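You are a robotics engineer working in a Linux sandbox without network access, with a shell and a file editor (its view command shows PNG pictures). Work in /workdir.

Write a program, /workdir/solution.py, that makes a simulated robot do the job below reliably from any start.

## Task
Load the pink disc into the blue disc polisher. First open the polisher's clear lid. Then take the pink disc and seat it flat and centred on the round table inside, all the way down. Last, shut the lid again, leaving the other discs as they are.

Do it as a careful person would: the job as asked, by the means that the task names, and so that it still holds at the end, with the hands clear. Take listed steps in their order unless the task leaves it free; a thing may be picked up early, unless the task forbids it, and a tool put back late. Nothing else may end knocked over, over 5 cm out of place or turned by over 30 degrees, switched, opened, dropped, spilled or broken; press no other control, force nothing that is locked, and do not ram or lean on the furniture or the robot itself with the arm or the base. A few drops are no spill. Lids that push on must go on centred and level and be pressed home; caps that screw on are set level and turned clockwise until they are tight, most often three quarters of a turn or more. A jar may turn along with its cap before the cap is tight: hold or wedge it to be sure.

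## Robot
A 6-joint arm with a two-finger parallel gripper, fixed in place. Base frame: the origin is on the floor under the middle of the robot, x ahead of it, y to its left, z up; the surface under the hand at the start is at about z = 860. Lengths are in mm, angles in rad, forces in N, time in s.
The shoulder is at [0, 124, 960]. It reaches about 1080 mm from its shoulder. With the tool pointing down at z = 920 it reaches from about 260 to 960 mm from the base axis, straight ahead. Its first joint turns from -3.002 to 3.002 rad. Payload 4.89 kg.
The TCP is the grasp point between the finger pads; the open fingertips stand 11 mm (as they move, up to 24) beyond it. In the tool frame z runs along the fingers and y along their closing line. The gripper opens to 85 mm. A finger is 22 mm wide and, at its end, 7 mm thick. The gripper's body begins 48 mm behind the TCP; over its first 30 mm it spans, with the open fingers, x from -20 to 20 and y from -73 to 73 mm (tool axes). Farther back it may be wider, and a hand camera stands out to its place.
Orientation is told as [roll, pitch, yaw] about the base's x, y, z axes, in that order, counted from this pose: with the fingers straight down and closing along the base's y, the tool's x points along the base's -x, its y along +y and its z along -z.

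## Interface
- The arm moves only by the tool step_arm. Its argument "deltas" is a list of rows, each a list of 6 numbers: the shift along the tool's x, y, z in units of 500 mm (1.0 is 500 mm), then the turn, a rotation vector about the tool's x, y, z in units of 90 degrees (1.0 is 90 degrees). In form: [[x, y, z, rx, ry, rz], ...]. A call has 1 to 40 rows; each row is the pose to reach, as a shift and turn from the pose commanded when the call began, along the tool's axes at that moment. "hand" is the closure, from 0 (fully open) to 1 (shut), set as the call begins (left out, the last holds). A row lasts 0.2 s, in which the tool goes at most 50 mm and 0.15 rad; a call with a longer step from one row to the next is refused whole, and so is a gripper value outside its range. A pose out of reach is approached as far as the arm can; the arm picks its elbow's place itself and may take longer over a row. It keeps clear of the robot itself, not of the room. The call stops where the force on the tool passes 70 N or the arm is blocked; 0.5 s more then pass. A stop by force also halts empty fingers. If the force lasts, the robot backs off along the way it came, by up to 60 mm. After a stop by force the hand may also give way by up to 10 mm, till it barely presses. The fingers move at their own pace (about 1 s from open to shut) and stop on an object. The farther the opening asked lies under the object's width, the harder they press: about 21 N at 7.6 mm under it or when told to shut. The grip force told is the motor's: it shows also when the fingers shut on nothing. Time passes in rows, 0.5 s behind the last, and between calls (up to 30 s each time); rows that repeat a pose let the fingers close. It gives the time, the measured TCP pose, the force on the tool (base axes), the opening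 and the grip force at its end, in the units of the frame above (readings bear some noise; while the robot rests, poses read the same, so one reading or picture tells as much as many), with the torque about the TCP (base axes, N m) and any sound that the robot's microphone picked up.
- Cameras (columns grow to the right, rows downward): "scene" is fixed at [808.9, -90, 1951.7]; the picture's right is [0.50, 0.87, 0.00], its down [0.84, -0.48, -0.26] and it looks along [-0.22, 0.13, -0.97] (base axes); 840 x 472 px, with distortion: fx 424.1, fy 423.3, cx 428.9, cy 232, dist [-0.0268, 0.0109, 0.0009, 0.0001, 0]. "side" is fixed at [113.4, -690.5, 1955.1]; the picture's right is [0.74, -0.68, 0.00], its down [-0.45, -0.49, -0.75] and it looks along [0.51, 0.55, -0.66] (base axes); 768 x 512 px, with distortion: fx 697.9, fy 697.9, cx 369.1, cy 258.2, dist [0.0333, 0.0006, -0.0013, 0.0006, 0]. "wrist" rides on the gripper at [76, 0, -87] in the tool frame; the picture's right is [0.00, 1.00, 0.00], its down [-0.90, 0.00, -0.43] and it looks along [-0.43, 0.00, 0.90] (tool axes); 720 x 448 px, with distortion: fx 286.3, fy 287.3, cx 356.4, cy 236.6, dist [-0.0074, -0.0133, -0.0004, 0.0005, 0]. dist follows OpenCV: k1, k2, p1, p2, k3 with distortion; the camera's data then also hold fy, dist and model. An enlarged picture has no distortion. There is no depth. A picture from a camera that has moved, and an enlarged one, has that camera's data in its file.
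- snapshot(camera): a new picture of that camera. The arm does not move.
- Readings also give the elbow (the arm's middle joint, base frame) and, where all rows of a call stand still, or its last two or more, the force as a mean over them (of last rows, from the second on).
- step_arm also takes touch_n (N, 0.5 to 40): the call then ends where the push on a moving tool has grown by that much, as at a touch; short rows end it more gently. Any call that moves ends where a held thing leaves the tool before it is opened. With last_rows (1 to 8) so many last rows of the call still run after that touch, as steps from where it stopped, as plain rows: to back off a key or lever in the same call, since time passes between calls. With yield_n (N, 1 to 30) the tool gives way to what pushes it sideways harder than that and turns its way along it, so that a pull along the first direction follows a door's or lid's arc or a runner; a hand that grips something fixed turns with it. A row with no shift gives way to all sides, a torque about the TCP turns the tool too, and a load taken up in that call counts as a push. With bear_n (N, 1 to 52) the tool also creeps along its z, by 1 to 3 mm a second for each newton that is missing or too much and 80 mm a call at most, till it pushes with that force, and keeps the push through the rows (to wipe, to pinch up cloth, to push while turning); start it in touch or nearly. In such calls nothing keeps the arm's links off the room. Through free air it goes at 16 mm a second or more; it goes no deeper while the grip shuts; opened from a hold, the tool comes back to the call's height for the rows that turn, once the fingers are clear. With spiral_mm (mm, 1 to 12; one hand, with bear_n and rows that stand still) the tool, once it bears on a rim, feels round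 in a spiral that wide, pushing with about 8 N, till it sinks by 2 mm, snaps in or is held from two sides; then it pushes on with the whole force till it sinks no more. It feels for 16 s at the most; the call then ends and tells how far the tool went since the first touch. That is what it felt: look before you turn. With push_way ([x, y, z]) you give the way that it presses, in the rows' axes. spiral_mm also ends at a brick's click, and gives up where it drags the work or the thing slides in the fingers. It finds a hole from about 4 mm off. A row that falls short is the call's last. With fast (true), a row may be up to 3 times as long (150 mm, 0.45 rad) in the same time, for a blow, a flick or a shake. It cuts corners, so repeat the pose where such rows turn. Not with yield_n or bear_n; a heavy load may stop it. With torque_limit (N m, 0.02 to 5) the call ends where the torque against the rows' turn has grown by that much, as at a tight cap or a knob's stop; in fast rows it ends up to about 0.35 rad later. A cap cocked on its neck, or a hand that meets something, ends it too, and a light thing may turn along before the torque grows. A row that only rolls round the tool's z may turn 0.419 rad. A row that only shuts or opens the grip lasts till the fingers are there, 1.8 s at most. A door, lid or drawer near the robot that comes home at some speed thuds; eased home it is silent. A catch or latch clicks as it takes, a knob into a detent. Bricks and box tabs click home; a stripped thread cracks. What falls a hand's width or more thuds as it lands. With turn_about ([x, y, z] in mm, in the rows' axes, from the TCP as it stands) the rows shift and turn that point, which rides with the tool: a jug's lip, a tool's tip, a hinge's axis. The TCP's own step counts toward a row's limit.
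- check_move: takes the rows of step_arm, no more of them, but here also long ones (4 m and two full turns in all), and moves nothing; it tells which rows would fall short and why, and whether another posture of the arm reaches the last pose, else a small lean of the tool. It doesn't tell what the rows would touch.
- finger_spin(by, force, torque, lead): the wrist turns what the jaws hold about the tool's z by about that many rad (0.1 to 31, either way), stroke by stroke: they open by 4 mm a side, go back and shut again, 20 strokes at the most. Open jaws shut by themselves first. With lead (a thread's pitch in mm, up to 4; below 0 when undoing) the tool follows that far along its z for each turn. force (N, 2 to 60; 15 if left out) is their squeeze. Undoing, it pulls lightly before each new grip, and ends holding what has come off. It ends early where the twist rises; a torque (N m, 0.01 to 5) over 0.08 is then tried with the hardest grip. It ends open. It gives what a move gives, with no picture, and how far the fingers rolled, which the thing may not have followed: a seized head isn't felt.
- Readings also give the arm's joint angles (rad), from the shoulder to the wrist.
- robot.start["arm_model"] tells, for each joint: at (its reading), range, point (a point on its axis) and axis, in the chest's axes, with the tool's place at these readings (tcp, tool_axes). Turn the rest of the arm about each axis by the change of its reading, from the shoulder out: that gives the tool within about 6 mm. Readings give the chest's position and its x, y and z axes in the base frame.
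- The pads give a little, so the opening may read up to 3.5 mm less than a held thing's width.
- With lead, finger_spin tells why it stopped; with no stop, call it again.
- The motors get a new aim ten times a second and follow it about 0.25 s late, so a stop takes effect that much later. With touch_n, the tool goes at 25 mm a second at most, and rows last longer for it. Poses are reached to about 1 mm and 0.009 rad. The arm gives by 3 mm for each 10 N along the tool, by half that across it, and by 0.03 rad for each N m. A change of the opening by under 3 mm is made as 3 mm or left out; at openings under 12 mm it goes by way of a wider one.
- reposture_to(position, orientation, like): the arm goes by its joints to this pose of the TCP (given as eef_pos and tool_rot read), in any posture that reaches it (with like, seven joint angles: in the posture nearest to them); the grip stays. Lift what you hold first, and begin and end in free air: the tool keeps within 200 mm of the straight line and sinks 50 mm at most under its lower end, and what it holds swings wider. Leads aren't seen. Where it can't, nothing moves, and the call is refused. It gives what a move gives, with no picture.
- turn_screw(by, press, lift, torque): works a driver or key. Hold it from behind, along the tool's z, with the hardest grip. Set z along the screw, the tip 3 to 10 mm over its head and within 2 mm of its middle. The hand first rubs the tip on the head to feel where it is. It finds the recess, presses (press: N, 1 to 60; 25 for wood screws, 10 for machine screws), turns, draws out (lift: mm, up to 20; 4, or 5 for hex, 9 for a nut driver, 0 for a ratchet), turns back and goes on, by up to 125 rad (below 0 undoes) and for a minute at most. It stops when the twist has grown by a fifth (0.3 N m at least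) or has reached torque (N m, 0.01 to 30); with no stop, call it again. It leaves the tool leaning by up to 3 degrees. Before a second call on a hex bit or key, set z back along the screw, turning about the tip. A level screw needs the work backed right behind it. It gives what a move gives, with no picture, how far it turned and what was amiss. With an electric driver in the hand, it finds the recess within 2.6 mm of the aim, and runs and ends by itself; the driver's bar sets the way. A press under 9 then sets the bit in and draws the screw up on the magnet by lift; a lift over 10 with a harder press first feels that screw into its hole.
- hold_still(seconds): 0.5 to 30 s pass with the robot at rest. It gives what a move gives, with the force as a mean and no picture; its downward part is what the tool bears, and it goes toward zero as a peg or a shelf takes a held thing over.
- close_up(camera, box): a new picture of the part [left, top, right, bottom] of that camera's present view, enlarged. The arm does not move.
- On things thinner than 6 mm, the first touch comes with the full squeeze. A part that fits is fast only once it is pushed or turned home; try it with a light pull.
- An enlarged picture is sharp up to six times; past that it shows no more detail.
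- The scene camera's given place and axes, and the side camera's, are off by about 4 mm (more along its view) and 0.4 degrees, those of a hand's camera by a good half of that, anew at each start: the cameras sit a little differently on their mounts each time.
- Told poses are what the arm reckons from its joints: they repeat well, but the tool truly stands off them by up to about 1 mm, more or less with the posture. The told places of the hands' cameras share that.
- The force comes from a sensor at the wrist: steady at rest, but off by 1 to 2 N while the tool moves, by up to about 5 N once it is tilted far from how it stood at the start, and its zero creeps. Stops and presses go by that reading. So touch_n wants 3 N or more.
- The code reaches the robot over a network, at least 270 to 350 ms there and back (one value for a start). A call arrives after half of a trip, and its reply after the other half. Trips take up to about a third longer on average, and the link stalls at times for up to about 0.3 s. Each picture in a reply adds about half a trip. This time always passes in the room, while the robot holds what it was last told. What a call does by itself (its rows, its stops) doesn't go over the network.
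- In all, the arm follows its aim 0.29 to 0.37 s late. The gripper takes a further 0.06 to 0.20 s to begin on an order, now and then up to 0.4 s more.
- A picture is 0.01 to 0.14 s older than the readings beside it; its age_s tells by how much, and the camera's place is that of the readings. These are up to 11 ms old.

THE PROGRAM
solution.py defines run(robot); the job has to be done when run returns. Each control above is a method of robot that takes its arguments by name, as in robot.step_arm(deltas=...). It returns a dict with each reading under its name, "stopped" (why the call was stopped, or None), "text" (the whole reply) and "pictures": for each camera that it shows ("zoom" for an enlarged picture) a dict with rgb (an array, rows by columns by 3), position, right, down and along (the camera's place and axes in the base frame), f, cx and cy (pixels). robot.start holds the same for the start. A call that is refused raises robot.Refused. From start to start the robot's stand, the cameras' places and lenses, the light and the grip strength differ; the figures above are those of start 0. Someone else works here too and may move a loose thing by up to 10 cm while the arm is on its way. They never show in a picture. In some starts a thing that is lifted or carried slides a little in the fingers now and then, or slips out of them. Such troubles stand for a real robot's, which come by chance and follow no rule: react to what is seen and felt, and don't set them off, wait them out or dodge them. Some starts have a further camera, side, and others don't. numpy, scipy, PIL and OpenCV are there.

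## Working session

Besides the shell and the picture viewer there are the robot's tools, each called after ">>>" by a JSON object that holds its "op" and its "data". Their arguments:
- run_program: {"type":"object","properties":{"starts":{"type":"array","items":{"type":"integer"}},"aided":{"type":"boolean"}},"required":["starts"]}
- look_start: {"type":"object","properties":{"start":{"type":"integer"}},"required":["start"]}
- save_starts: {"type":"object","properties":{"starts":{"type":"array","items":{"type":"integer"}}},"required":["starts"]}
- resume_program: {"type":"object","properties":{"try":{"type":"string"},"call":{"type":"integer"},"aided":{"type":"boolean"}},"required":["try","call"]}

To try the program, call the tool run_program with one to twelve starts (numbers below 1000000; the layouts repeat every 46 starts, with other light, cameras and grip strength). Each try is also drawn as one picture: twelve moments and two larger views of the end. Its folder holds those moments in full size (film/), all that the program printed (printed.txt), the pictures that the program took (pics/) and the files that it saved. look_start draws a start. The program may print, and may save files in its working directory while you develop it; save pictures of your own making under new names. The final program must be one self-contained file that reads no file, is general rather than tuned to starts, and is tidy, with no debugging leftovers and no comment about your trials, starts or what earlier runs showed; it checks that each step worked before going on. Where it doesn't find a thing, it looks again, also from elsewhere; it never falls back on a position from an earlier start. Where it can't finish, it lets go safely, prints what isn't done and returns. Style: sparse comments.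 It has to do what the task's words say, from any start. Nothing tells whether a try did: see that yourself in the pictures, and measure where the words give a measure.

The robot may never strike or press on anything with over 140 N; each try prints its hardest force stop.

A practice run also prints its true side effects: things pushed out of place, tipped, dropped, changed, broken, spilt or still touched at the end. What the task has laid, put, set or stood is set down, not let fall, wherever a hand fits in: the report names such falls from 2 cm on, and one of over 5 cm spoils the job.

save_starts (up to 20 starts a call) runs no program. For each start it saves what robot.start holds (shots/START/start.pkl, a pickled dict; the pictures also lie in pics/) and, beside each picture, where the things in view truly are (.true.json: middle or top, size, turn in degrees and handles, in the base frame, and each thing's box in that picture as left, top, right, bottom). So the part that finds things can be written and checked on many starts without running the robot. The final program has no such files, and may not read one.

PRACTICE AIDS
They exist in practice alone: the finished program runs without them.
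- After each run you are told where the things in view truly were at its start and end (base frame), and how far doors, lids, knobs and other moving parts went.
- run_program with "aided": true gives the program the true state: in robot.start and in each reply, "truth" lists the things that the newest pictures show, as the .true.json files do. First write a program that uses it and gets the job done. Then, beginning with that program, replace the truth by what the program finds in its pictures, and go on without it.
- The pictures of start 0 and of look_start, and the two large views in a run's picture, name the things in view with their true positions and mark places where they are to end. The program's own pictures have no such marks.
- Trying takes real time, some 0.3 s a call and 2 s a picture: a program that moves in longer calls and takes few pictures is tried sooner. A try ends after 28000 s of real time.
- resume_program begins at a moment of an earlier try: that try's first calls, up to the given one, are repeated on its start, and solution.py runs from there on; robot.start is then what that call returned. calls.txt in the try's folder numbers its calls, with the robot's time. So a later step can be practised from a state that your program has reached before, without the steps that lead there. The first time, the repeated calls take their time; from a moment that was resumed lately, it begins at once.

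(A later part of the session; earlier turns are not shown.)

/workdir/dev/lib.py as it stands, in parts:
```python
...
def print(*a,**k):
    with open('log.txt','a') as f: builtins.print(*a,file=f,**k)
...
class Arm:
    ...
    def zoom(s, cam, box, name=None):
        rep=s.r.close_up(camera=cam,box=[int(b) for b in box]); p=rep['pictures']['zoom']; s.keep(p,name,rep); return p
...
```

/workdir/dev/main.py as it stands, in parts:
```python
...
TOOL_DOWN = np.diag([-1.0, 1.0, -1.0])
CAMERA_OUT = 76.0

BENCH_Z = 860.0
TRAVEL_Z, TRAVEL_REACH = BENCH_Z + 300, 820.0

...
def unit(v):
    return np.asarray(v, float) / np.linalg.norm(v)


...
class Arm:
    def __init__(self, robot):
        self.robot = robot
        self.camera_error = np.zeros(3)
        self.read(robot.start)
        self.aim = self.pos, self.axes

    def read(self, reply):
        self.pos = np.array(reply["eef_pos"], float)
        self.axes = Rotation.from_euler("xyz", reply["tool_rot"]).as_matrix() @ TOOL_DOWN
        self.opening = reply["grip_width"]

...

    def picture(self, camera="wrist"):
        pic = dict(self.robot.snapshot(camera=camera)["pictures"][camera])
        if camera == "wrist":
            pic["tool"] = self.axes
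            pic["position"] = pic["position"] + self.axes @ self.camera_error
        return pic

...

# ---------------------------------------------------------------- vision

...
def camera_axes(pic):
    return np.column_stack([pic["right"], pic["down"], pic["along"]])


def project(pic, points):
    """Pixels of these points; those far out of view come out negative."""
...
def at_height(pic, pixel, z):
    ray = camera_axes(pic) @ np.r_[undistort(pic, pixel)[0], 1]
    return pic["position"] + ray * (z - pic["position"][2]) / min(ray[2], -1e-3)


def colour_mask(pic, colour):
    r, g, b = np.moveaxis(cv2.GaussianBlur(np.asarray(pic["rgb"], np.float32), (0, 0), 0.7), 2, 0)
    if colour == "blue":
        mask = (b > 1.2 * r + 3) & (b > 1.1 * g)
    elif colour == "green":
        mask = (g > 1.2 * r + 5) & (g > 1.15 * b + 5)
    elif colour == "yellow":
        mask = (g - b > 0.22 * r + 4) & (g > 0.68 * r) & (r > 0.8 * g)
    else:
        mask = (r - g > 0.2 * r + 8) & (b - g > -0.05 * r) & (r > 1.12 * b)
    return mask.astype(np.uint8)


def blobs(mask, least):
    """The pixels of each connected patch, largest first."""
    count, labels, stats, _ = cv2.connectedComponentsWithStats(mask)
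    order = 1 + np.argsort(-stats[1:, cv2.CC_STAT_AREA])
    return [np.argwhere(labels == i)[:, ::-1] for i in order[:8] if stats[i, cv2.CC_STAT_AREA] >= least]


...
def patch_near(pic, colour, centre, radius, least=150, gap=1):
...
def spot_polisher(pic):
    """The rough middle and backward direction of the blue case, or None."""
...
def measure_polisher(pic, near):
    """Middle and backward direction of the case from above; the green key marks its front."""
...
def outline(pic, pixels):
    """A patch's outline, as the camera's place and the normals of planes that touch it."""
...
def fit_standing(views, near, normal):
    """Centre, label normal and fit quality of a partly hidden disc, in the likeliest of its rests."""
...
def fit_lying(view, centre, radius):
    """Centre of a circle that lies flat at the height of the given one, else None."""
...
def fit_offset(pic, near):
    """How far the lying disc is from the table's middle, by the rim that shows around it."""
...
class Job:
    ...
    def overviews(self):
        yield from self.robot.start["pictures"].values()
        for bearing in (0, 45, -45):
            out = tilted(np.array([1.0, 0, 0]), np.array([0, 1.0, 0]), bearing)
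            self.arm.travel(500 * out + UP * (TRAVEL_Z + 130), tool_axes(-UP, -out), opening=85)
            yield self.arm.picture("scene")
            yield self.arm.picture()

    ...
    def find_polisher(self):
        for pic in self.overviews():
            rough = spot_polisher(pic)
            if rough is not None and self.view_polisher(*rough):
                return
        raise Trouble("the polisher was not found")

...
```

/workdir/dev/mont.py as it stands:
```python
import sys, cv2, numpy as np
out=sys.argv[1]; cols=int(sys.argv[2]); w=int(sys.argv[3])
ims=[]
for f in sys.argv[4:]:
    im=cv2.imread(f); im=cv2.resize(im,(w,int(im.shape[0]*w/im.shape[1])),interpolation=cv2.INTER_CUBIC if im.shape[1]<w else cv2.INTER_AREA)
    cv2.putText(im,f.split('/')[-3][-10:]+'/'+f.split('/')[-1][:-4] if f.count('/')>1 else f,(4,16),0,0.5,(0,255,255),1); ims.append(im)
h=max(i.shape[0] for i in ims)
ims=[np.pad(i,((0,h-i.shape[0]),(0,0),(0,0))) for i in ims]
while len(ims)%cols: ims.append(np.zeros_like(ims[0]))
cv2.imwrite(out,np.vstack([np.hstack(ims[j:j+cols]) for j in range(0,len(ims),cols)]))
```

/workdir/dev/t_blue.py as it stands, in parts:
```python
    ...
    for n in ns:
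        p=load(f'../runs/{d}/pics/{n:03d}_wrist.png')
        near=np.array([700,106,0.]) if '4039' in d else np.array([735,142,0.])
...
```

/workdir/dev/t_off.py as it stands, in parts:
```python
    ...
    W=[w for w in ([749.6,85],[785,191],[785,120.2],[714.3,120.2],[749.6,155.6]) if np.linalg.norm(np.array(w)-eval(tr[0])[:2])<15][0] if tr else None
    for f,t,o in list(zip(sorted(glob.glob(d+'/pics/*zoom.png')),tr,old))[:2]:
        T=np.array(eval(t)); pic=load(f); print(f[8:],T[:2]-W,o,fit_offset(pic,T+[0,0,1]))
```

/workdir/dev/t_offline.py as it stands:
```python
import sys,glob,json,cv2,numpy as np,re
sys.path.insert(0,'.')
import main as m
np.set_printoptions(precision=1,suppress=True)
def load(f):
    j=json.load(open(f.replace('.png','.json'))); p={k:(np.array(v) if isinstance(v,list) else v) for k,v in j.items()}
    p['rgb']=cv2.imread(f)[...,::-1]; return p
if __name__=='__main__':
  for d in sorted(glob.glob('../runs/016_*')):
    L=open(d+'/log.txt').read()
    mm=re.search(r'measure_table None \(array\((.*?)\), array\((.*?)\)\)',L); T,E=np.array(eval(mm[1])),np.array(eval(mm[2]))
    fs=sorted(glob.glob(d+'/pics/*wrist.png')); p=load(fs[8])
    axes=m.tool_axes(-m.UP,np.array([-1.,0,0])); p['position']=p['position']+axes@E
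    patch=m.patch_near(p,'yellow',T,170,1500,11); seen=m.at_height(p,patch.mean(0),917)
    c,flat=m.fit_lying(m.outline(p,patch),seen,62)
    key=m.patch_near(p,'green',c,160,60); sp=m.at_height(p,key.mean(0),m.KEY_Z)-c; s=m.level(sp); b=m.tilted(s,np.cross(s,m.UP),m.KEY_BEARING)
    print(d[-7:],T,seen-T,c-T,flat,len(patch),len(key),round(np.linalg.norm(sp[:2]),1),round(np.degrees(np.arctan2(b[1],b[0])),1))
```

View /workdir/m2.png

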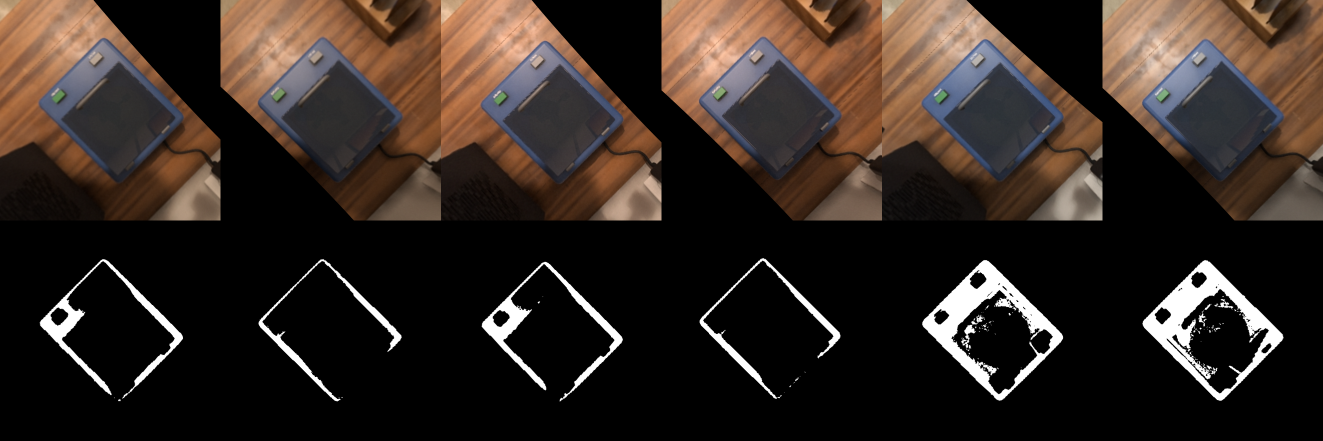

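```bash
cd /workdir/dev; ls ../shots | wc -l; cat > t_cast.py <<'E'
from t_offline import *
import os
rows=[];seen=set()
for d in sorted(glob.glob('../runs/0[1-4]*_start*'))[::-1]:
    s=d.split('start')[1]
    if s in seen or not os.path.exists(d+'/pics/005_wrist.png') or not os.path.exists(d+'/pics/010_wrist.png'): continue
    p=load(d+'/pics/005_wrist.png')
    if abs(p['position'][2]-1247)>6: continue
    seen.add(s)
    mid=p['position']+0; ax=m.camera_axes(p)
    r=m.measure_polisher(p,m.at_height(p,np.array([356.,130]),925))
    if r is None: print('none',d); continue
    c,b=r; l=np.cross(m.UP,b)
    def col(pts):
        q=m.project(p,np.array([np.r_[c[:2],932]+a*b+k*l for a,k in pts])).astype(int); return np.median(p['rgb'][q[:,1],q[:,0]],0)
    deck=col([(a,-85) for a in range(-20,60,2)])
    wood=col([(-150,k) for k in range(-60,60,2)])
    def grip(p):
        a=p['rgb'][-60:].reshape(-1,3).astype(float); v=a.max(1); return a[v<np.percentile(v,50)].mean(0)
    g=grip(p); g0=grip(load(d+'/pics/000_wrist.png'))
    rows.append((s,deck,wood,g,g0))
lr=lambda c:np.array([np.log(c[2]/c[0]),np.log(c[1]/np.sqrt(c[0]*c[2]))])
np.set_printoptions(precision=2)
rows.sort(key=lambda r:lr(r[1])[0])
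print(len(rows))
for r in rows[:6]+rows[len(rows)//2:len(rows)//2+2]+rows[-5:]: print(r[0],r[1],lr(r[1]),r[2],lr(r[2]),r[3].round(),lr(r[3]),lr(r[4]))
A=np.array([np.r_[lr(r[1]),lr(r[2]),lr(r[3]),lr(r[4])] for r in rows]); print(A.mean(0),A.std(0)); print(np.corrcoef(A.T))
E
python3 t_cast.py
```

```text
46
43
4047 [ 74.   84.5 110. ] [ 0.4  -0.07] [171.  125.5  96. ] [-0.58 -0.02] [27. 20. 15.] [-0.55 -0.  ] [-0.6   0.02]
4039 [ 78.  90. 120.] [ 0.43 -0.07] [183.  132.5 103.5] [-0.57 -0.04] [29. 21. 17.] [-0.53 -0.03] [-0.57 -0.02]
4045 [ 79.5  94.5 125. ] [ 0.45 -0.05] [171.5 132.  103.5] [-0.51 -0.01] [27. 22. 17.] [-0.46 -0.  ] [-0.52  0.01]
38 [ 70.  84. 112.] [ 0.47 -0.05] [152.5 118.5  93. ] [-0.49 -0.  ] [21. 17. 13.] [-0.45  0.02] [-0.47  0.04]
3030 [ 79.  99. 128.] [ 0.48 -0.02] [177.5 141.5 108.5] [-0.49  0.02] [25. 21. 16.] [-0.46  0.05] [-0.49  0.07]
3033 [ 80.5  97.  131. ] [ 0.49 -0.06] [175. 136. 108.] [-0.48 -0.01] [25. 20. 16.] [-0.44  0.01] [-0.46  0.03]
3024 [ 66.  84. 116.] [ 0.56 -0.04] [156.  124.5  99. ] [-0.45  0.  ] [21. 18. 14.] [-0.4   0.02] [-0.38  0.04]
3025 [ 79.   99.5 139. ] [ 0.57 -0.05] [177.  141.  116.5] [-0.42 -0.02] [26. 22. 19.] [-0.31  0.  ] [-0.35  0.02]
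111 [ 80. 107. 154.] [ 0.65 -0.04] [171.5 143.5 121. ] [-0.35 -0.  ] [24. 22. 20.] [-0.18  0.01] [-0.23  0.03]
101 [ 77.5 103.  150. ] [ 0.66 -0.05] [166.  141.  121.5] [-0.31 -0.01] [23. 21. 19.] [-0.18  0.  ] [-0.22  0.03]
39 [ 69.   91.5 135. ] [ 0.67 -0.05] [162.5 136.  115. ] [-0.35 -0.01] [20. 18. 17.] [-0.17 -0.  ] [-0.17  0.02]
10 [ 66.  90. 132.] [ 0.69 -0.04] [148.5 127.5 109.5] [-0.3 -0. ] [20. 18. 17.] [-0.16  0.02] [-0.19  0.03]
2017 [ 67.   91.  140.5] [ 0.74 -0.06] [160.  134.  117.5] [-0.31 -0.02] [22. 21. 21.] [-0.08 -0.03] [-0.1  -0.01]
[ 0.57 -0.05 -0.43 -0.01 -0.33  0.01 -0.35  0.02] [0.07 0.01 0.07 0.01 0.1  0.02 0.11 0.02]
[[ 1.    0.07  0.94 -0.02  0.95 -0.15  0.96 -0.16]
 [ 0.07  1.    0.04  0.86 -0.    0.92  0.03  0.92]
 [ 0.94  0.04  1.   -0.06  0.95 -0.14  0.95 -0.17]
 [-0.02  0.86 -0.06  1.   -0.05  0.9  -0.01  0.88]
 [ 0.95 -0.    0.95 -0.05  1.   -0.22  0.98 -0.22]
 [-0.15  0.92 -0.14  0.9  -0.22  1.   -0.16  0.97]
 [ 0.96  0.03  0.95 -0.01  0.98 -0.16  1.   -0.18]
 [-0.16  0.92 -0.17  0.88 -0.22  0.97 -0.18  1.  ]]
```

```bash
cd /workdir/dev; ls ../shots/0 ../shots/0/pics; cat > t_cast2.py <<'E'
from t_offline import *
import os
np.set_printoptions(precision=2)
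lr=lambda c:np.array([np.log(c[2]/c[0]),np.log(c[1]/np.sqrt(c[0]*c[2]))])
def dark(p,q):
    a=cv2.blur(np.asarray(p['rgb'],np.float32),(5,5)).reshape(-1,3); v=a.sum(1); return a[v<=np.percentile(v,q)].mean(0)
seen=set(); out={'scene':[],'side':[],'wrist':[]}
for d in sorted(glob.glob('../runs/0[1-4]*_start*'))[::-1]:
    s=d.split('start')[1]
    if s in seen or not os.path.exists(d+'/pics/005_wrist.png') or not os.path.exists(d+'/pics/000_scene.png'): continue
    p=load(d+'/pics/005_wrist.png')
    if abs(p['position'][2]-1247)>25: continue
    r=m.measure_polisher(p,m.at_height(p,np.array([356.,130]),925))
    if r is None: continue
    seen.add(s)
    c,b=r; l=np.cross(m.UP,b)
    def col(p,pts):
        q=m.project(p,np.array([np.r_[c[:2],932]+a*b+k*l for a,k in pts])).astype(int)
        if (q<0).any() or (q>=p['rgb'].shape[1::-1]).any(): return None
        return np.median(p['rgb'][q[:,1],q[:,0]],0)
    for cam in out:
        f=d+f'/pics/000_{cam}.png'
        if not os.path.exists(f): continue
        p0=load(f); deck=col(p if cam=='wrist' else p0,[(a,-85) for a in range(-20,60,2)])
        if deck is None or deck[2]<deck[0]*1.15: continue
        out[cam].append(np.r_[lr(deck)[0],[lr(dark(p0,q))[0] for q in (3,6,12,20)],dark(p0,12)[1],lr(dark(p0,12))[1]])
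for cam,A in out.items():
    A=np.array(A); print(cam,len(A),A.mean(0),A.std(0),A.min(0),A.max(0),np.corrcoef(A.T)[0],sep='\n   ')
E
python3 t_cast2.py
```

```text
../shots/0:
pics
start.pkl

../shots/0/pics:
000_scene.json
000_scene.png
000_scene.true.json
000_side.json
000_side.png
000_side.true.json
000_wrist.json
000_wrist.png
000_wrist.true.json
scene
   70
   [ 0.54 -0.79 -0.71 -0.62 -0.49 25.21  0.  ]
   [0.09 0.22 0.18 0.17 0.11 6.02 0.02]
   [ 0.25 -1.34 -1.25 -1.17 -0.83 13.88 -0.05]
   [ 0.78 -0.35 -0.35 -0.3  -0.28 42.76  0.06]
   [ 1.    0.45  0.42  0.44  0.5   0.12 -0.11]
side
   67
   [ 0.59 -0.68 -0.58 -0.5  -0.43 24.12 -0.  ]
   [0.13 0.19 0.16 0.13 0.11 4.5  0.02]
   [ 0.16 -1.25 -1.16 -0.87 -0.66 12.8  -0.04]
   [ 0.9  -0.28 -0.21 -0.21 -0.2  36.04  0.05]
   [ 1.    0.2   0.26  0.37  0.35  0.38 -0.07]
wrist
   70
   [ 0.56 -0.6  -0.56 -0.48 -0.47 19.22  0.02]
   [0.07 0.17 0.17 0.14 0.12 3.31 0.02]
   [ 0.4  -0.94 -1.01 -0.82 -0.75 11.43 -0.03]
   [ 0.74 -0.21 -0.2  -0.17 -0.21 30.79  0.09]
   [ 1.    0.71  0.65  0.72  0.78  0.16 -0.18]
```

```bash
cd /workdir/dev; nproc; cat > t_set.py <<'E'
# collects, per start, the pictures of each vision step
from t_offline import *
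import os,pickle
S={}
for d in sorted(glob.glob('../runs/0[2-4]*_start*'))[::-1]:
    s=d.split('start')[1]
    if s in S or not os.path.exists(d+'/pics/000_scene.png'): continue
    fs=sorted(glob.glob(d+'/pics/*wrist.png'))[1:]; zs=sorted(glob.glob(d+'/pics/*zoom.png'))
    if len(fs)<4: continue
    J=[json.load(open(f.replace('.png','.json'))) for f in fs]; z=np.array([j['position'][2] for j in J])
    if abs(z[0]-1247)>6: continue
    tab=[f for f,h in zip(fs,z) if abs(h-1129)<4][:2]
    e=dict(d=d,top=fs[:2],table=[],search=None,close=[],inside=[],zoom=[])
    k=[i for i in range(len(z)-1) if abs(z[i]-1129)<4 and abs(z[i+1]-1129)<4]
    if k and len(fs)>k[0]+4:
        i=k[0]; e['table']=fs[i:i+2]; e['search']=fs[i+2]; e['close']=fs[i+3:i+5]
        e['inside']=[f for f,h in zip(fs[i+5:],z[i+5:]) if abs(h-1221)<3]; e['zoom']=zs[:1]
    S[s]=e
print(len(S),sum(bool(e['zoom']) for e in S.values()))
pickle.dump(S,open('set.pkl','wb'))
G=[]
for s,e in S.items():
    a=load(e['d']+'/pics/000_wrist.png')['rgb'][-60:].reshape(-1,3).astype(float); v=a.max(1); g=a[v<=np.median(v)].mean(0)+14; G.append(g/g.mean())
G=np.array(G); np.set_printoptions(precision=3); print(G.mean(0),G.std(0),G.min(0),G.max(0)); print(S['4040'])
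E
python3 t_set.py
```

```text
2
70 68
[1.098 1.003 0.899] [0.029 0.008 0.027] [1.029 0.978 0.84 ] [1.177 1.025 0.974]
{'d': '../runs/040_start4040', 'top': ['../runs/040_start4040/pics/005_wrist.png', '../runs/040_start4040/pics/010_wrist.png'], 'table': ['../runs/040_start4040/pics/025_wrist.png', '../runs/040_start4040/pics/030_wrist.png'], 'search': '../runs/040_start4040/pics/035_wrist.png', 'close': ['../runs/040_start4040/pics/039_wrist.png', '../runs/040_start4040/pics/043_wrist.png'], 'inside': ['../runs/040_start4040/pics/052_wrist.png', '../runs/040_start4040/pics/068_wrist.png', '../runs/040_start4040/pics/072_wrist.png'], 'zoom': ['../runs/040_start4040/pics/070_zoom.png']}
```

```bash
cd /workdir/dev; python3 - <<'E'
s=open('main.py').read()
s=s.replace("""CAMERA_OUT = 76.0
""","""CAMERA_OUT = 76.0
# The dark gripper's tint in lamplight, and the offset that makes sRGB values scale with the light.
GRIPPER_TINT, SRGB_OFFSET = np.array([1.1, 1.0, 0.9]), 14.0
""")
s=s.replace("""        self.camera_error = np.zeros(3)
        self.read""","""        self.camera_error = np.zeros(3)
        self.colour_gains = white_balance(robot.start["pictures"]["wrist"])
        self.read""")
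old=s[s.index('    def picture(self, camera="wrist"):'):s.index('# ---------------------------------------------------------------- vision')]
new='''    def corrected(self, pic):
        """A hand camera's picture without its colour cast and the error of its place."""
        return dict(pic, rgb=(pic["rgb"] + SRGB_OFFSET) * self.colour_gains - SRGB_OFFSET,
                    position=pic["position"] + self.axes @ self.camera_error, tool=self.axes)

    def picture(self):
        return self.corrected(self.robot.snapshot(camera="wrist")["pictures"]["wrist"])

    def close_up(self, pixel, half):
        box = [int(v) for v in (*(pixel - half), *(pixel + half))]
        return self.corrected(self.robot.close_up(camera="wrist", box=box)["pictures"]["zoom"])


'''
s=s.replace(old,new)
s=s.replace('''yield self.arm.picture("scene")''','''yield self.robot.snapshot(camera="scene")["pictures"]["scene"]''')
s=s.replace('''def colour_mask(pic, colour):''','''def white_balance(pic):
    """Channel gains from the gripper, which fills the lower edge of the hand camera's picture."""
    band = np.asarray(pic["rgb"][-60:], float).reshape(-1, 3)
    grey = band[band.max(1) <= np.median(band.max(1))].mean(0) + SRGB_OFFSET
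    return GRIPPER_TINT * grey.mean() / grey


def colour_mask(pic, colour):''')
open('main.py','w').write(s)
E
cat > t_margin.py <<'E'
from t_offline import *
import pickle,sys
from multiprocessing import Pool
S=pickle.load(open('set.pkl','rb'))
cv2.setNumThreads(1)
CASTS=[(0,0),(-.3,0),(-.2,0),(-.1,0),(.1,0),(.2,0),(.3,0),(0,-.06),(0,.06)]
def get(f,g):
    p=load(f); p['rgb']=(p['rgb']+14.0)*g-14; return p
def table(ps,c):
    looks=[]
    for p,sg in zip(ps,(1,-1)):
        pa=m.patch_near(p,'yellow',c,110,least=3000)
        if pa is None: return None
        r=m.fit_lying(m.outline(p,pa),c,62.)
        if r is None: return None
        looks.append(r)
    return np.mean(looks,0)
def job(a):
    s,what=a; e=S[s]; g0=m.white_balance(load(e['d']+'/pics/000_wrist.png')); out=[]
    base={}
    for cast in CASTS:
        g=g0*np.exp([-cast[0]/2,cast[1],cast[0]/2]); R={}
        if what=='top' or not base:
            rs=[m.measure_polisher(get(f,g),m.at_height(load(f),np.array([356.,130]),925)) for f in e['top']]
            R['top']=None if any(r is None for r in rs) else np.r_[((rs[0][0]+rs[1][0])/2)[:2]]
            if not base:
                if R['top'] is None: return s,None
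                b=m.unit(rs[0][1]+rs[1][1]); T=np.r_[R['top'],917]+20*b; l=np.cross(m.UP,b)
        if what=='rest' and e['zoom']:
            t=table([get(f,g) for f in e['table']],T); R['table']=None if t is None else t[:2]
            p=get(e['search'],g); R['search']=None
            for patch in m.blobs(m.colour_mask(p,'pink'),400):
                near=m.at_height(p,patch.mean(0),960)
                if np.linalg.norm(near[:2])>1100: continue
                c,n,q=m.fit_standing([m.outline(p,patch)],near,-b)
                if q>.3 and np.linalg.norm(c-near)<110: R['search']=c; break
            D=np.r_[(T-280*l-163*b)[:2],926] if 'close' not in base else base['close']
            if not base: D=R['search']
            ps=[get(f,g) for f in e['close']]; pa=[m.patch_near(p,'pink',D,150) for p in ps]; R['close']=None
            if all(x is not None for x in pa):
                c,n,q=m.fit_standing([m.outline(p,x) for p,x in zip(ps,pa)],D,-b)
                if q>.35: R['close']=c
            for key,f,col,h,rad in (('inY',e['inside'][0],'yellow',0,62.),('inP',e['inside'][-1],'pink',2,58.8)):
                p=get(f,g); x=m.patch_near(p,col,T,170,least=1500,gap=11)
                R[key]=None if x is None else m.fit_lying(m.outline(p,x),m.at_height(p,x.mean(0),917)+h*m.UP,rad)
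            R['zoom']=m.fit_offset(get(e['zoom'][0],g),T+2*m.UP)
        if not base: base=R
        out.append({k:(np.nan if v is None or base[k] is None else np.linalg.norm(v-base[k])) for k,v in R.items()})
    return s,out
if __name__=='__main__':
    what=sys.argv[1]; keys=list(S)[::int(sys.argv[2])]
    with Pool(2) as P: res=P.map(job,[(s,what) for s in keys])
    print('no base',[s for s,o in res if o is None]); res=[(s,o) for s,o in res if o]
    print('      ',*[f'{str(c):>13}' for c in CASTS])
    for k in (['top'] if what=='top' else ['table','search','close','inY','inP','zoom']):
        A=np.array([[x[k] for x in o] for s,o in res if k in o[0]])
        print(f'{k:6}',*[f'{np.isnan(a).sum():3d} {np.nanmedian(a):4.1f} {np.nanmax(a):4.1f}' if not np.isnan(a).all() else '  all        ' for a in A.T],len(A),[s for s,o in res if k in o[0] and np.isnan(o[0][k])])
E
time python3 t_margin.py top 1; time python3 t_margin.py rest 2
```

```text
no base []
              (0, 0)     (-0.3, 0)     (-0.2, 0)     (-0.1, 0)      (0.1, 0)      (0.2, 0)      (0.3, 0)    (0, -0.06)     (0, 0.06)
top      0  0.0  0.0   all           all           2  0.3  0.5   0  0.4  0.7   0  0.5  1.0   1  0.7  1.1   0  0.0  0.0   0  0.0  0.0 70 []
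no base []
              (0, 0)     (-0.3, 0)     (-0.2, 0)     (-0.1, 0)      (0.1, 0)      (0.2, 0)      (0.3, 0)    (0, -0.06)     (0, 0.06)
table    0  0.0  0.0   0  0.1  0.2   0  0.1  0.1   0  0.0  0.1   0  0.0  0.1   0  0.1  0.1   0  0.1  0.2   0  0.1  0.2   0  0.1  0.1 35 []
search   0  0.0  0.0   0  4.7  5.8   0  3.3  4.1   0  1.6  2.7   0  1.3  1.9   0  2.7  3.6   0  4.5  5.6   0  1.8  2.6   0  2.3  3.3 35 []
close    0  0.0  0.0   0  2.4  3.2   0  1.4  2.0   0  0.7  1.2   0  0.5  1.1   0  1.1  1.6   0  1.5  1.9   0  1.0  2.1   0  1.1  1.6 35 []
inY      0  0.0  0.0   0  0.1  0.2   0  0.1  0.2   0  0.0  0.1   0  0.1  0.2   0  0.1  0.2   0  0.2  0.4   0  0.2  0.3   0  0.1  0.2 35 []
inP      0  0.0  0.0   0  0.2  0.5   0  0.2  0.4   0  0.1  0.2   0  0.1  0.4   0  0.3  0.9   0  0.6  1.7   0  0.1  0.5   0  0.1  0.3 35 []
zoom     0  0.0  0.0   0  0.3  0.5   0  0.1  0.3   0  0.1  0.2   0  0.1  0.2   0  0.1  0.3   0  0.3  4.3   0  0.1  0.4   0  0.1  0.3 35 []
real	0m35.099s
user	1m0.493s
sys	0m6.937s

real	1m6.888s
user	1m52.544s
sys	0m1.619s
```

```bash
cd /workdir/dev; cat > t_spot.py <<'E'
from t_margin import *
def job(s):
    e=S[s]; g0=m.white_balance(load(e['d']+'/pics/000_wrist.png'))
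    c=m.measure_polisher(get(e['top'][0],g0),m.at_height(load(e['top'][0]),np.array([356.,130]),925))[0]; out=[]
    import os
    for cam in ('scene','side'):
        f=e['d']+f'/pics/000_{cam}.png'
        for k in (-.15,0,.15):
            if not os.path.exists(f): out.append(-1); continue
            r=m.spot_polisher(get(f,np.exp([-k/2,0,k/2])))
            out.append(np.nan if r is None else np.linalg.norm((r[0]-c)[:2]))
    return out
if __name__=='__main__':
    with Pool(2) as P: A=np.array(P.map(job,list(S)))
    for n,a in zip([(c,k) for c in ('scene','side') for k in (-.15,0,.15)],A.T): print(n,'none',np.isnan(a).sum(),'>40',(a>40).sum(),'med',np.nanmedian(a).round(1))
E
time python3 t_spot.py
sed -i 's/mask = (b > 1.2 \* r + 3) & (b > 1.1 \* g)/mask = (b > 1.08 * r + 3) \& (b > 1.05 * g)/' main.py; grep -n "b > 1" main.py
python3 t_margin.py top 1; python3 t_spot.py
```

```text
('scene', -0.15) none 6 >40 0 med 6.5
('scene', 0) none 0 >40 0 med 6.4
('scene', 0.15) none 0 >40 0 med 6.8
('side', -0.15) none 11 >40 0 med 12.9
('side', 0) none 0 >40 0 med 7.9
('side', 0.15) none 0 >40 1 med 7.8
253:        mask = (b > 1.08 * r + 3) & (b > 1.05 * g)
no base []
              (0, 0)     (-0.3, 0)     (-0.2, 0)     (-0.1, 0)      (0.1, 0)      (0.2, 0)      (0.3, 0)    (0, -0.06)     (0, 0.06)
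top      0  0.0  0.0   all          35  0.4  0.7   0  0.4  0.7   0  0.3  0.7   0  0.4  0.8   2  0.3  1.0   0  0.0  0.0   0  0.0  0.2 70 []
('scene', -0.15) none 1 >40 0 med 6.2
('scene', 0) none 0 >40 0 med 6.7
('scene', 0.15) none 0 >40 0 med 7.2
('side', -0.15) none 4 >40 0 med 8.5
('side', 0) none 0 >40 1 med 7.7
('side', 0.15) none 0 >40 1 med 10.4
real	0m46.504s
user	1m28.774s
sys	0m1.372s
```

```bash
cd /workdir/dev; cat > t_ov.py <<'E'
from t_margin import *
for d,ns in (('040_start4047',None),('040_start4039',None)):
    d='../runs/'+d; g=m.white_balance(load(d+'/pics/000_wrist.png'))
    for f in sorted(glob.glob(d+'/pics/*wrist.png')):
        p=get(f,g)
        if p['position'][2]>1340: r=m.spot_polisher(p); print(f[-24:],p['position'].round(),r and r[0])
E
python3 t_ov.py | head -8; cd ..; ls runs/040_start4041/pics | grep png | tr '\n' ' '; ls runs/040_start4041/film | tr '\n' ' '; cut -c1-40 runs/040_start4041/calls.txt | sed -n 30,60p | tr '\n' ';'
python3 dev/mont.py m1.png 3 430 $(ls runs/040_start4041/pics/*wrist.png | sed -n 6,11p)
```

```text
t4047/pics/000_wrist.png [ 399.  -16. 1348.] [730. 135. 925.]
000_scene.png 000_side.png 000_wrist.png 005_wrist.png 010_wrist.png 025_wrist.png 030_wrist.png 035_wrist.png 039_wrist.png 043_wrist.png 055_wrist.png 058_wrist.png 062_wrist.png 071_wrist.png 086_wrist.png 087_zoom.png 096_wrist.png 097_zoom.png 100_wrist.png 00_0s.png 01_13s.png 02_34s.png 03_49s.png 04_59s.png 05_77s.png 06_90s.png 07_111s.png 08_128s.png 09_146s.png 10_173s.png 11_183s.png 30 63.7 s snapshot;31 64.3 s check_move;32 65.8 s step_arm;33 66.1 s snapshot;34 67.7 s step_arm;35 72.0 s step_arm;36 73.7 s step_arm;37 75.7 s step_arm;38 77.3 s step_arm;39 80.1 s step_arm;40 80.4 s check_move;41 84.6 s step_arm;42 85.0 s snapshot;43 85.6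 s check_move;44 89.3 s step_arm;45 89.7 s snapshot;46 90.3 s check_move;47 91.8 s step_arm;48 92.2 s snapshot;49 93.8 s step_arm;50 97.7 s step_arm;51 99.5 s step_arm;52 101.4 s step_arm;53 103.5 s step_arm;54 108.6 s step_arm;55 108.9 s snapshot;56 110.6 s step_arm;57 113.8 s step_arm;58 115.1 s step_arm;59 118.5 s step_arm;60 120.3 s step_arm;
```

View /workdir/m1.png

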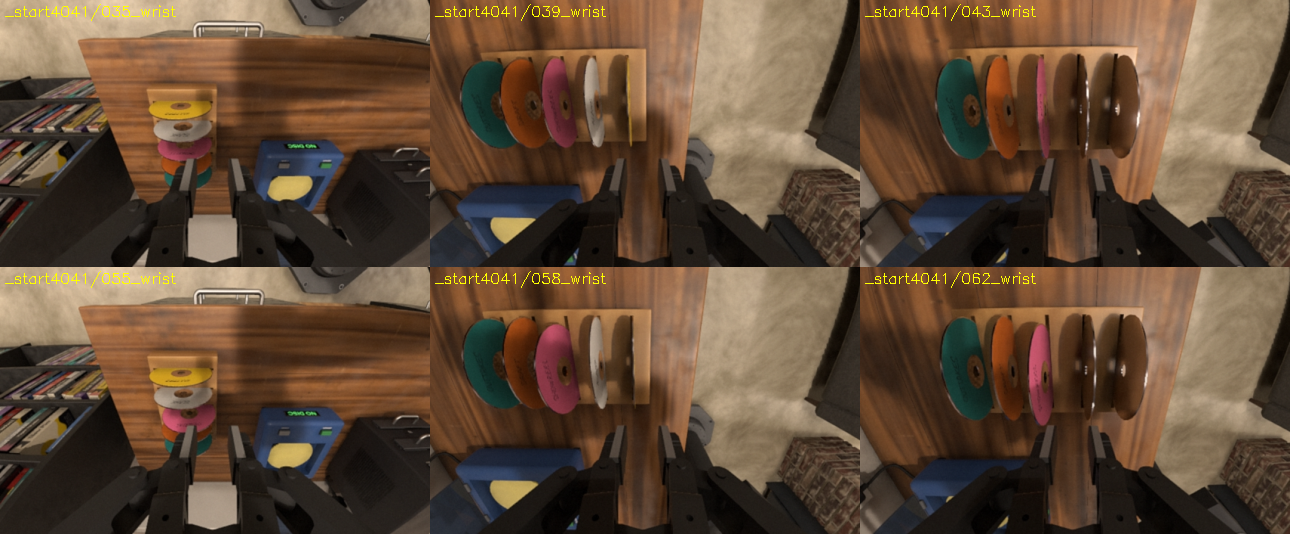

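```bash
cd /workdir; python3 - <<'E'
import cv2,numpy as np,glob,json,sys
sys.path.insert(0,'dev')
import main as m
j=json.load(open('runs/040_start4041/pics/000_scene.json')); p={k:(np.array(v) if isinstance(v,list) else v) for k,v in j.items()}
q=m.project(p,np.array([797,-193,920.])).astype(int)
ims=[]
for f in sorted(glob.glob('runs/040_start4041/film/*'))[3:]:
    im=cv2.imread(f); k=im.shape[1]/cv2.imread('runs/040_start4041/pics/000_scene.png').shape[1]
    x,y=(q*k).astype(int); h=int(80*k); im=np.pad(im,((h,h),(h,h),(0,0)))[y:y+2*h,x:x+2*h]
    im=cv2.resize(im,(400,400),interpolation=cv2.INTER_CUBIC); cv2.putText(im,f[-9:],(4,16),0,.5,(0,255,255)); ims.append(im)
cv2.imwrite('m1.png',np.vstack([np.hstack(ims[i:i+3]) for i in (0,3)]))
E
```

```text
(no output)
```

View /workdir/m1.png

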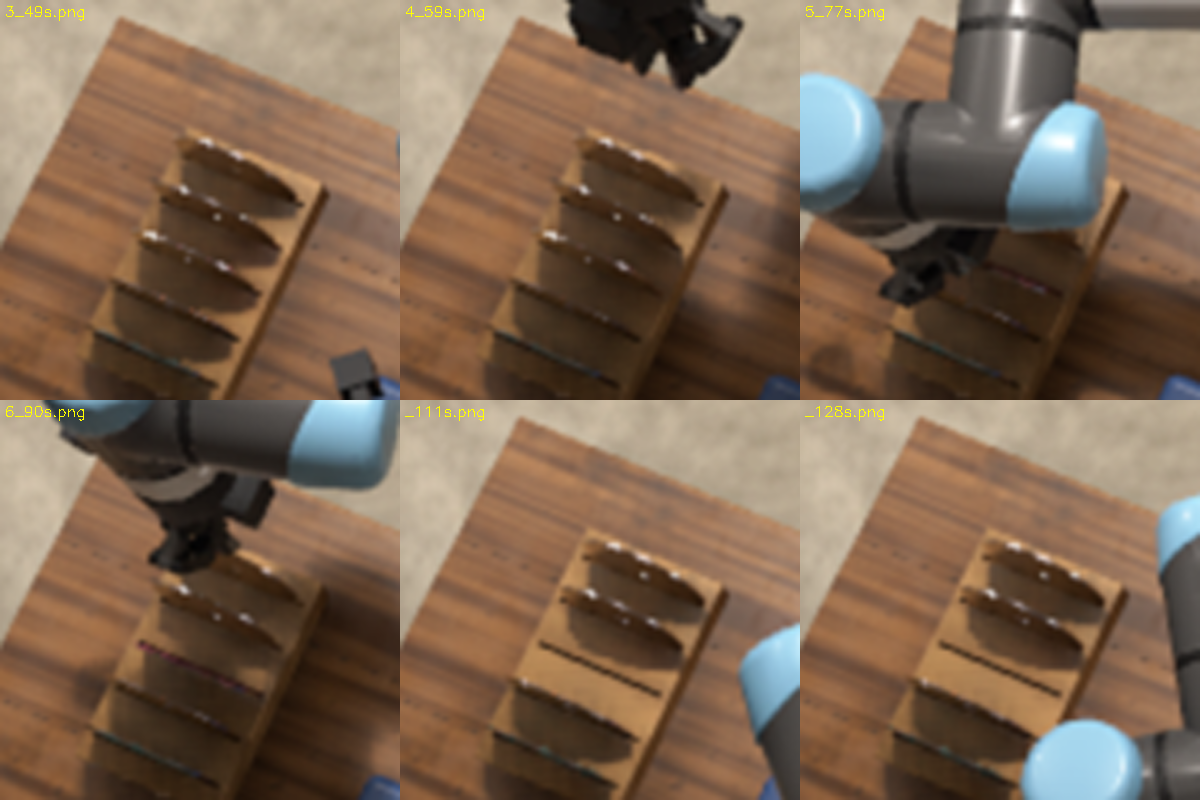

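```bash
cd /workdir; cat > solution.py <<'E'
def run(robot):
    print(robot.start["text"][:140].replace("\n", " "))
    r = robot.snapshot(camera="side")
    print([(t["centre"], t.get("tilt"), t.get("yaw")) for t in r.get("truth", []) if t["name"] in ("disc", "disc stand")])
E
cd dev; cat > t_4041.py <<'E'
from t_margin import *
d='../runs/040_start4041/pics/'
for g in (np.ones(3),m.white_balance(load(d+'000_wrist.png'))):
  for ns in ((39,43),(58,62)):
    ps=[get(d+f'{n:03d}_wrist.png',g) for n in ns]; D=np.array([797,-193,926.])
    c,n,q=m.fit_standing([m.outline(p,m.patch_near(p,'pink',D,150)) for p in ps],D,-m.unit([1,1,0])); print(g,c,np.round(n,3).tolist(),q)
E
python3 t_4041.py
```

```text
[1. 1. 1.] [ 797.4 -190.7  924.7] [-0.71, -0.703, -0.041] 0.9333333333333333
[1. 1. 1.] [ 796.5 -181.4  926. ] [-0.709, -0.699, 0.092] 0.925
[1. 1. 1.] [ 797.3 -190.9  925.1] [-0.71, -0.703, -0.042] 0.9416666666666667
[1. 1. 1.] [ 796.5 -181.5  926.1] [-0.708, -0.701, 0.091] 0.925
```

>>> {"op": "resume_program", "data": {"try": "040_start4041", "call": 51, "aided": true}}

```text
start 4041: the program ran to its end; ended at 100 s after 1 calls; force stops 0; side effects: disc is still touched; picture: runs/041_start4041/film.png
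truly, at the start (base frame, mm): disc polisher lid middle [712.0, 118.0, 940.0], turned to -0.0 degrees (shut 0.0, open 100.0); disc middle [797.0, -193.0, 926.0], turned -45.0 degrees; disc polisher well top [714.0, 120.0, 917.0], turned -45.0 degrees
truly, at the end (base frame, mm): disc polisher lid middle [779.0, 185.0, 1019.0], turned to 96.9 degrees (shut 0.0, open 100.0); disc middle [795.0, -184.0, 926.0], turned -45.0 degrees; disc polisher well top [714.0, 120.0, 917.0], turned -45.0 degrees; disc middle [830.0, -161.0, 926.0], turned -45.0 degrees; disc middle [765.0, -223.0, 926.0], turned -45.0 degrees; disc stand middle [799.0, -190.0, 880.0], turned -45.0 degrees; disc middle [861.0, -129.0, 926.0], turned -45.0 degrees; disc middle [733.0, -255.0, 926.0], turned -45.0 degrees; disc polisher clean key middle [673.0, 9.0, 939.0], slid to -0.0 (shut 0.0, open 3.0); disc polisher middle [700.0, 106.0, 897.0], turned -45.0 degrees; disc polisher table middle [714.0, 120.0, 914.0], turned to -0.0 degrees (shut 0.0, open 360.0); disc polisher repair key middle [603.0, 79.0, 939.0], slid to -0.0 (shut 0.0, open 3.0); video case middle [1152.0, -321.0, 859.0], turned -45.0 degrees; disc polisher cord middle [865.0, 202.0, 876.0]; disc polisher plug middle [914.0, 222.0, 955.0], turned -45.0 degrees
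truly, parts that move: disc polisher lid turns from 0 (shut) to 100 (open) degrees: -0 at the start, -0 to 97.6 on the way, 96.9 at the end; disc polisher repair key slides from 0 (shut) to 3 (open) mm: -0 at the start, -0 to -0 on the way, -0 at the end; disc polisher clean key slides from 0 (shut) to 3 (open) mm: -0 at the start, -0 to -0 on the way, -0 at the end; disc copier verify key slides from 0 (shut) to 3 (open) mm: -0 at the start, -0 to -0 on the way, -0 at the end; disc copier upper tray slides from 0 (shut) to 150 (open) mm: 0 at the start, 0 to 0 on the way, 0 at the end; disc copier copy key slides from 0 (shut) to 3 (open) mm: -0 at the start, -0 to -0 on the way, -0 at the end; disc copier lower tray slides from 0 (shut) to 150 (open) mm: 0 at the start, 0 to 0 on the way, 0 at the end; transfer bench third top drawer slides from 0 (shut) to 400 (open) mm: 0 at the start, 0 to 0 on the way, 0 at the end
t: 99.5 eef_pos: [795.2, -184.3, 968.4] tool_rot: [-0.002, -0.007, 2.354] force: [-0.8, -0.7, 0.2] mean force: [-0.73, -0.42, 0.29] ft_torqu
[([795.0, -184.0, 926.0], 90, -45.0), ([830.0, -161.0, 926.0], 93, -45.0), ([765.0, -223.0, 926.0], 93, -45.0), ([799.0, -190.0, 880.0], 0, -45.0), ([861.0, -129.0, 926.0], 93, -45.0), ([733.0, -255.0, 926.0], 93, -45.0)]
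```

```bash
cd /workdir/dev; cat > hook_ov.py <<'E'

def run(robot):
    job = Job(robot)
    print(job.arm.colour_gains.round(2))
    for pic in job.overviews():
        r = spot_polisher(pic)
        print(np.round(pic["position"]), r and r[0])
    job.find_polisher(); print(job.table.round(1), job.back.round(3))
E
cat main.py hook_ov.py > ../solution.py
```

```text
(no output)
```

>>> {"op": "run_program", "data": {"starts": [4047,2017], "aided": true}}

```text
start 4047: the program ran to its end; ended at 33 s after 18 calls; force stops 0; side effects: none; picture: runs/042_start4047/film.png
truly, at the start (base frame, mm): disc polisher lid middle [747.0, 153.0, 940.0], turned to -0.0 degrees (shut 0.0, open 100.0); disc middle [832.0, -157.0, 926.0], turned -45.0 degrees; disc polisher well top [750.0, 156.0, 917.0], turned -45.0 degrees; disc copier verify key middle [506.0, 252.0, 1037.0], slid to -0.0 (shut 0.0, open 3.0); disc polisher repair key middle [638.0, 115.0, 939.0], slid to -0.0 (shut 0.0, open 3.0); disc copier copy key middle [450.0, 308.0, 1037.0], slid to -0.0 (shut 0.0, open 3.0); disc polisher clean key middle [709.0, 44.0, 939.0], slid to -0.0 (shut 0.0, open 3.0); disc copier upper tray middle [516.0, 318.0, 968.0], slid to 0.0 (shut 0.0, open 150.0)
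truly, at the end (base frame, mm): disc polisher lid middle [747.0, 153.0, 940.0], turned to -0.0 degrees (shut 0.0, open 100.0); disc middle [832.0, -157.0, 926.0], turned -45.0 degrees; disc polisher well top [750.0, 156.0, 917.0], turned -45.0 degrees; disc polisher clean key middle [709.0, 44.0, 939.0], slid to -0.0 (shut 0.0, open 3.0); disc polisher repair key middle [638.0, 115.0, 939.0], slid to -0.0 (shut 0.0, open 3.0); disc polisher middle [735.0, 142.0, 897.0], turned -45.0 degrees; disc polisher plug middle [950.0, 257.0, 955.0], turned -45.0 degrees; disc copier verify key middle [506.0, 252.0, 1037.0], slid to -0.0 (shut 0.0, open 3.0); disc polisher cord middle [900.0, 237.0, 876.0]; disc middle [896.0, -94.0, 926.0], turned -45.0 degrees; disc middle [864.0, -126.0, 926.0], turned -45.0 degrees; disc copier middle [566.0, 368.0, 980.0], turned -45.0 degrees; disc copier upper tray middle [516.0, 318.0, 968.0], slid to 0.0 (shut 0.0, open 150.0); disc middle [801.0, -189.0, 926.0], turned -45.0 degrees; disc copier copy key middle [450.0, 308.0, 1037.0], slid to -0.0 (shut 0.0, open 3.0); disc stand middle [834.0, -155.0, 880.0], turned -45.0 degrees
truly, parts that move: disc polisher lid turns from 0 (shut) to 100 (open) degrees: -0 at the start, -0 to -0 on the way, -0 at the end; disc copier verify key slides from 0 (shut) to 3 (open) mm: -0 at the start, -0 to -0 on the way, -0 at the end; disc polisher repair key slides from 0 (shut) to 3 (open) mm: -0 at the start, -0 to -0 on the way, -0 at the end; disc copier copy key slides from 0 (shut) to 3 (open) mm: -0 at the start, -0 to -0 on the way, -0 at the end; disc polisher clean key slides from 0 (shut) to 3 (open) mm: -0 at the start, -0 to -0 on the way, -0 at the end; disc copier upper tray slides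 from 0 (shut) to 150 (open) mm: 0 at the start, 0 to 0 on the way, 0 at the end; slide scanner scan key slides from 0 (shut) to 3 (open) mm: -0 at the start, -0 to -0 on the way, -0 at the end; slide scanner film switch turns from 0 (shut) to 40 (open) degrees: -0 at the start, -0 to -0 on the way, -0 at the end
[0.94 1.01 1.07]
[ 562.  246. 1849.] [735. 145. 925.]
[ 399.  -16. 1348.] [730. 135. 925.]
[1294. -624. 1879.] [735. 110. 925.]
[ 562.  246. 1849.] [735. 145. 925.]
[ 424.   -0. 1377.] [735. 140. 925.]
[ 562.  246. 1849.] [735. 145. 925.]
[ 302.  299. 1377.] [740. 140. 925.]
[ 562.  246. 1849.] [735. 145. 925.]
[ 301. -300. 1377.] [630. -10. 925.]
[749.9 155.6 917. ] [0.709 0.705 0.   ]

start 2017: the program ran to its end; ended at 24 s after 16 calls; force stops 0; side effects: none; picture: runs/042_start2017/film.png
truly, at the start (base frame, mm): disc polisher lid middle [712.0, 118.0, 940.0], turned to -0.0 degrees (shut 0.0, open 100.0); disc middle [797.0, -193.0, 926.0], turned -45.0 degrees; disc polisher well top [714.0, 120.0, 917.0], turned -45.0 degrees; disc polisher clean key middle [673.0, 9.0, 939.0], slid to -0.0 (shut 0.0, open 3.0); disc polisher repair key middle [603.0, 79.0, 939.0], slid to -0.0 (shut 0.0, open 3.0); disc copier verify key middle [471.0, 216.0, 1037.0], slid to -0.0 (shut 0.0, open 3.0); disc middle [734.0, -256.0, 926.0], turned -45.0 degrees
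truly, at the end (base frame, mm): disc polisher lid middle [712.0, 118.0, 940.0], turned to -0.0 degrees (shut 0.0, open 100.0); disc middle [797.0, -193.0, 926.0], turned -45.0 degrees; disc polisher well top [714.0, 120.0, 917.0], turned -45.0 degrees; disc polisher clean key middle [673.0, 9.0, 939.0], slid to -0.0 (shut 0.0, open 3.0); disc polisher repair key middle [603.0, 79.0, 939.0], slid to -0.0 (shut 0.0, open 3.0); disc polisher middle [700.0, 106.0, 897.0], turned -45.0 degrees; disc polisher plug middle [914.0, 221.0, 955.0], turned -45.0 degrees; disc polisher cord middle [865.0, 202.0, 876.0]; disc middle [861.0, -129.0, 926.0], turned -45.0 degrees; disc middle [829.0, -161.0, 926.0], turned -45.0 degrees; disc copier middle [530.0, 332.0, 980.0], turned -45.0 degrees; disc middle [765.0, -225.0, 926.0], turned -45.0 degrees; disc copier plug middle [716.0, 419.0, 955.0], turned -45.0 degrees; disc stand middle [799.0, -191.0, 880.0], turned -45.0 degrees; disc middle [734.0, -256.0, 926.0], turned -45.0 degrees; disc copier cord middle [682.0, 410.0, 879.0]
truly, parts that move: disc polisher lid turns from 0 (shut) to 100 (open) degrees: -0 at the start, -0 to -0 on the way, -0 at the end; disc polisher clean key slides from 0 (shut) to 3 (open) mm: -0 at the start, -0 to -0 on the way, -0 at the end; disc polisher repair key slides from 0 (shut) to 3 (open) mm: -0 at the start, -0 to -0 on the way, -0 at the end; disc copier verify key slides from 0 (shut) to 3 (open) mm: -0 at the start, -0 to -0 on the way, -0 at the end; disc copier copy key slides from 0 (shut) to 3 (open) mm: -0 at the start, -0 to -0 on the way, -0 at the end; disc copier upper tray slides from 0 (shut) to 150 (open) mm: 0 at the start, 0 to 0 on the way, 0 at the end; slide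 scanner scan key slides from 0 (shut) to 3 (open) mm: -0 at the start, -0 to -0 on the way, -0 at the end; slide scanner film switch turns from 0 (shut) to 40 (open) degrees: -0 at the start, -0 to -0 on the way, -0 at the end
[1.07 1.   0.92]
[ 932.  -39. 1865.] [700. 100. 925.]
[ 375. -148. 1333.] [690.  95. 925.]
[ 221.  463. 1523.] [680. 110. 925.]
[ 932.  -39. 1865.] [700. 100. 925.]
[4.240e+02 1.000e+00 1.376e+03] [700. 110. 925.]
[ 932.  -39. 1865.] [705. 100. 925.]
[ 300.  300. 1377.] [695. 105. 925.]
[ 932.  -39. 1865.] [705. 100. 925.]
[ 301. -300. 1377.] [670.  80. 925.]
[712.5 121.8 917. ] [0.707 0.707 0.   ]
```

>>> {"op": "save_starts", "data": {"starts": [5000,5001,5002,5003,5004,5005,5006,5007,5008,5009,5010,5011,5012,5013,5014,5015,5016,5017,5018,5019]}}

```text
shots/5000: start.pkl, pics/000_scene.true.json, pics/000_wrist.true.json, pics/000_side.true.json
shots/5001: start.pkl, pics/000_scene.true.json, pics/000_wrist.true.json, pics/000_side.true.json
shots/5002: start.pkl, pics/000_scene.true.json, pics/000_wrist.true.json, pics/000_side.true.json
shots/5003: start.pkl, pics/000_scene.true.json, pics/000_wrist.true.json, pics/000_side.true.json
shots/5004: start.pkl, pics/000_scene.true.json, pics/000_wrist.true.json, pics/000_side.true.json
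shots/5005: start.pkl, pics/000_scene.true.json, pics/000_wrist.true.json, pics/000_side.true.json
shots/5006: start.pkl, pics/000_scene.true.json, pics/000_wrist.true.json, pics/000_side.true.json
shots/5007: start.pkl, pics/000_scene.true.json, pics/000_wrist.true.json, pics/000_side.true.json
shots/5008: start.pkl, pics/000_scene.true.json, pics/000_wrist.true.json, pics/000_side.true.json
shots/5009: start.pkl, pics/000_scene.true.json, pics/000_wrist.true.json, pics/000_side.true.json
shots/5010: start.pkl, pics/000_scene.true.json, pics/000_wrist.true.json, pics/000_side.true.json
shots/5011: start.pkl, pics/000_scene.true.json, pics/000_wrist.true.json, pics/000_side.true.json
shots/5012: start.pkl, pics/000_scene.true.json, pics/000_wrist.true.json, pics/000_side.true.json
shots/5013: start.pkl, pics/000_scene.true.json, pics/000_wrist.true.json, pics/000_side.true.json
shots/5014: start.pkl, pics/000_scene.true.json, pics/000_wrist.true.json, pics/000_side.true.json
shots/5015: start.pkl, pics/000_scene.true.json, pics/000_wrist.true.json, pics/000_side.true.json
shots/5016: start.pkl, pics/000_scene.true.json, pics/000_wrist.true.json, pics/000_side.true.json
shots/5017: start.pkl, pics/000_scene.true.json, pics/000_wrist.true.json, pics/000_side.true.json
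shots/5018: start.pkl, pics/000_scene.true.json, pics/000_wrist.true.json, pics/000_side.true.json
shots/5019: start.pkl, pics/000_scene.true.json, pics/000_wrist.true.json, pics/000_side.true.json
```

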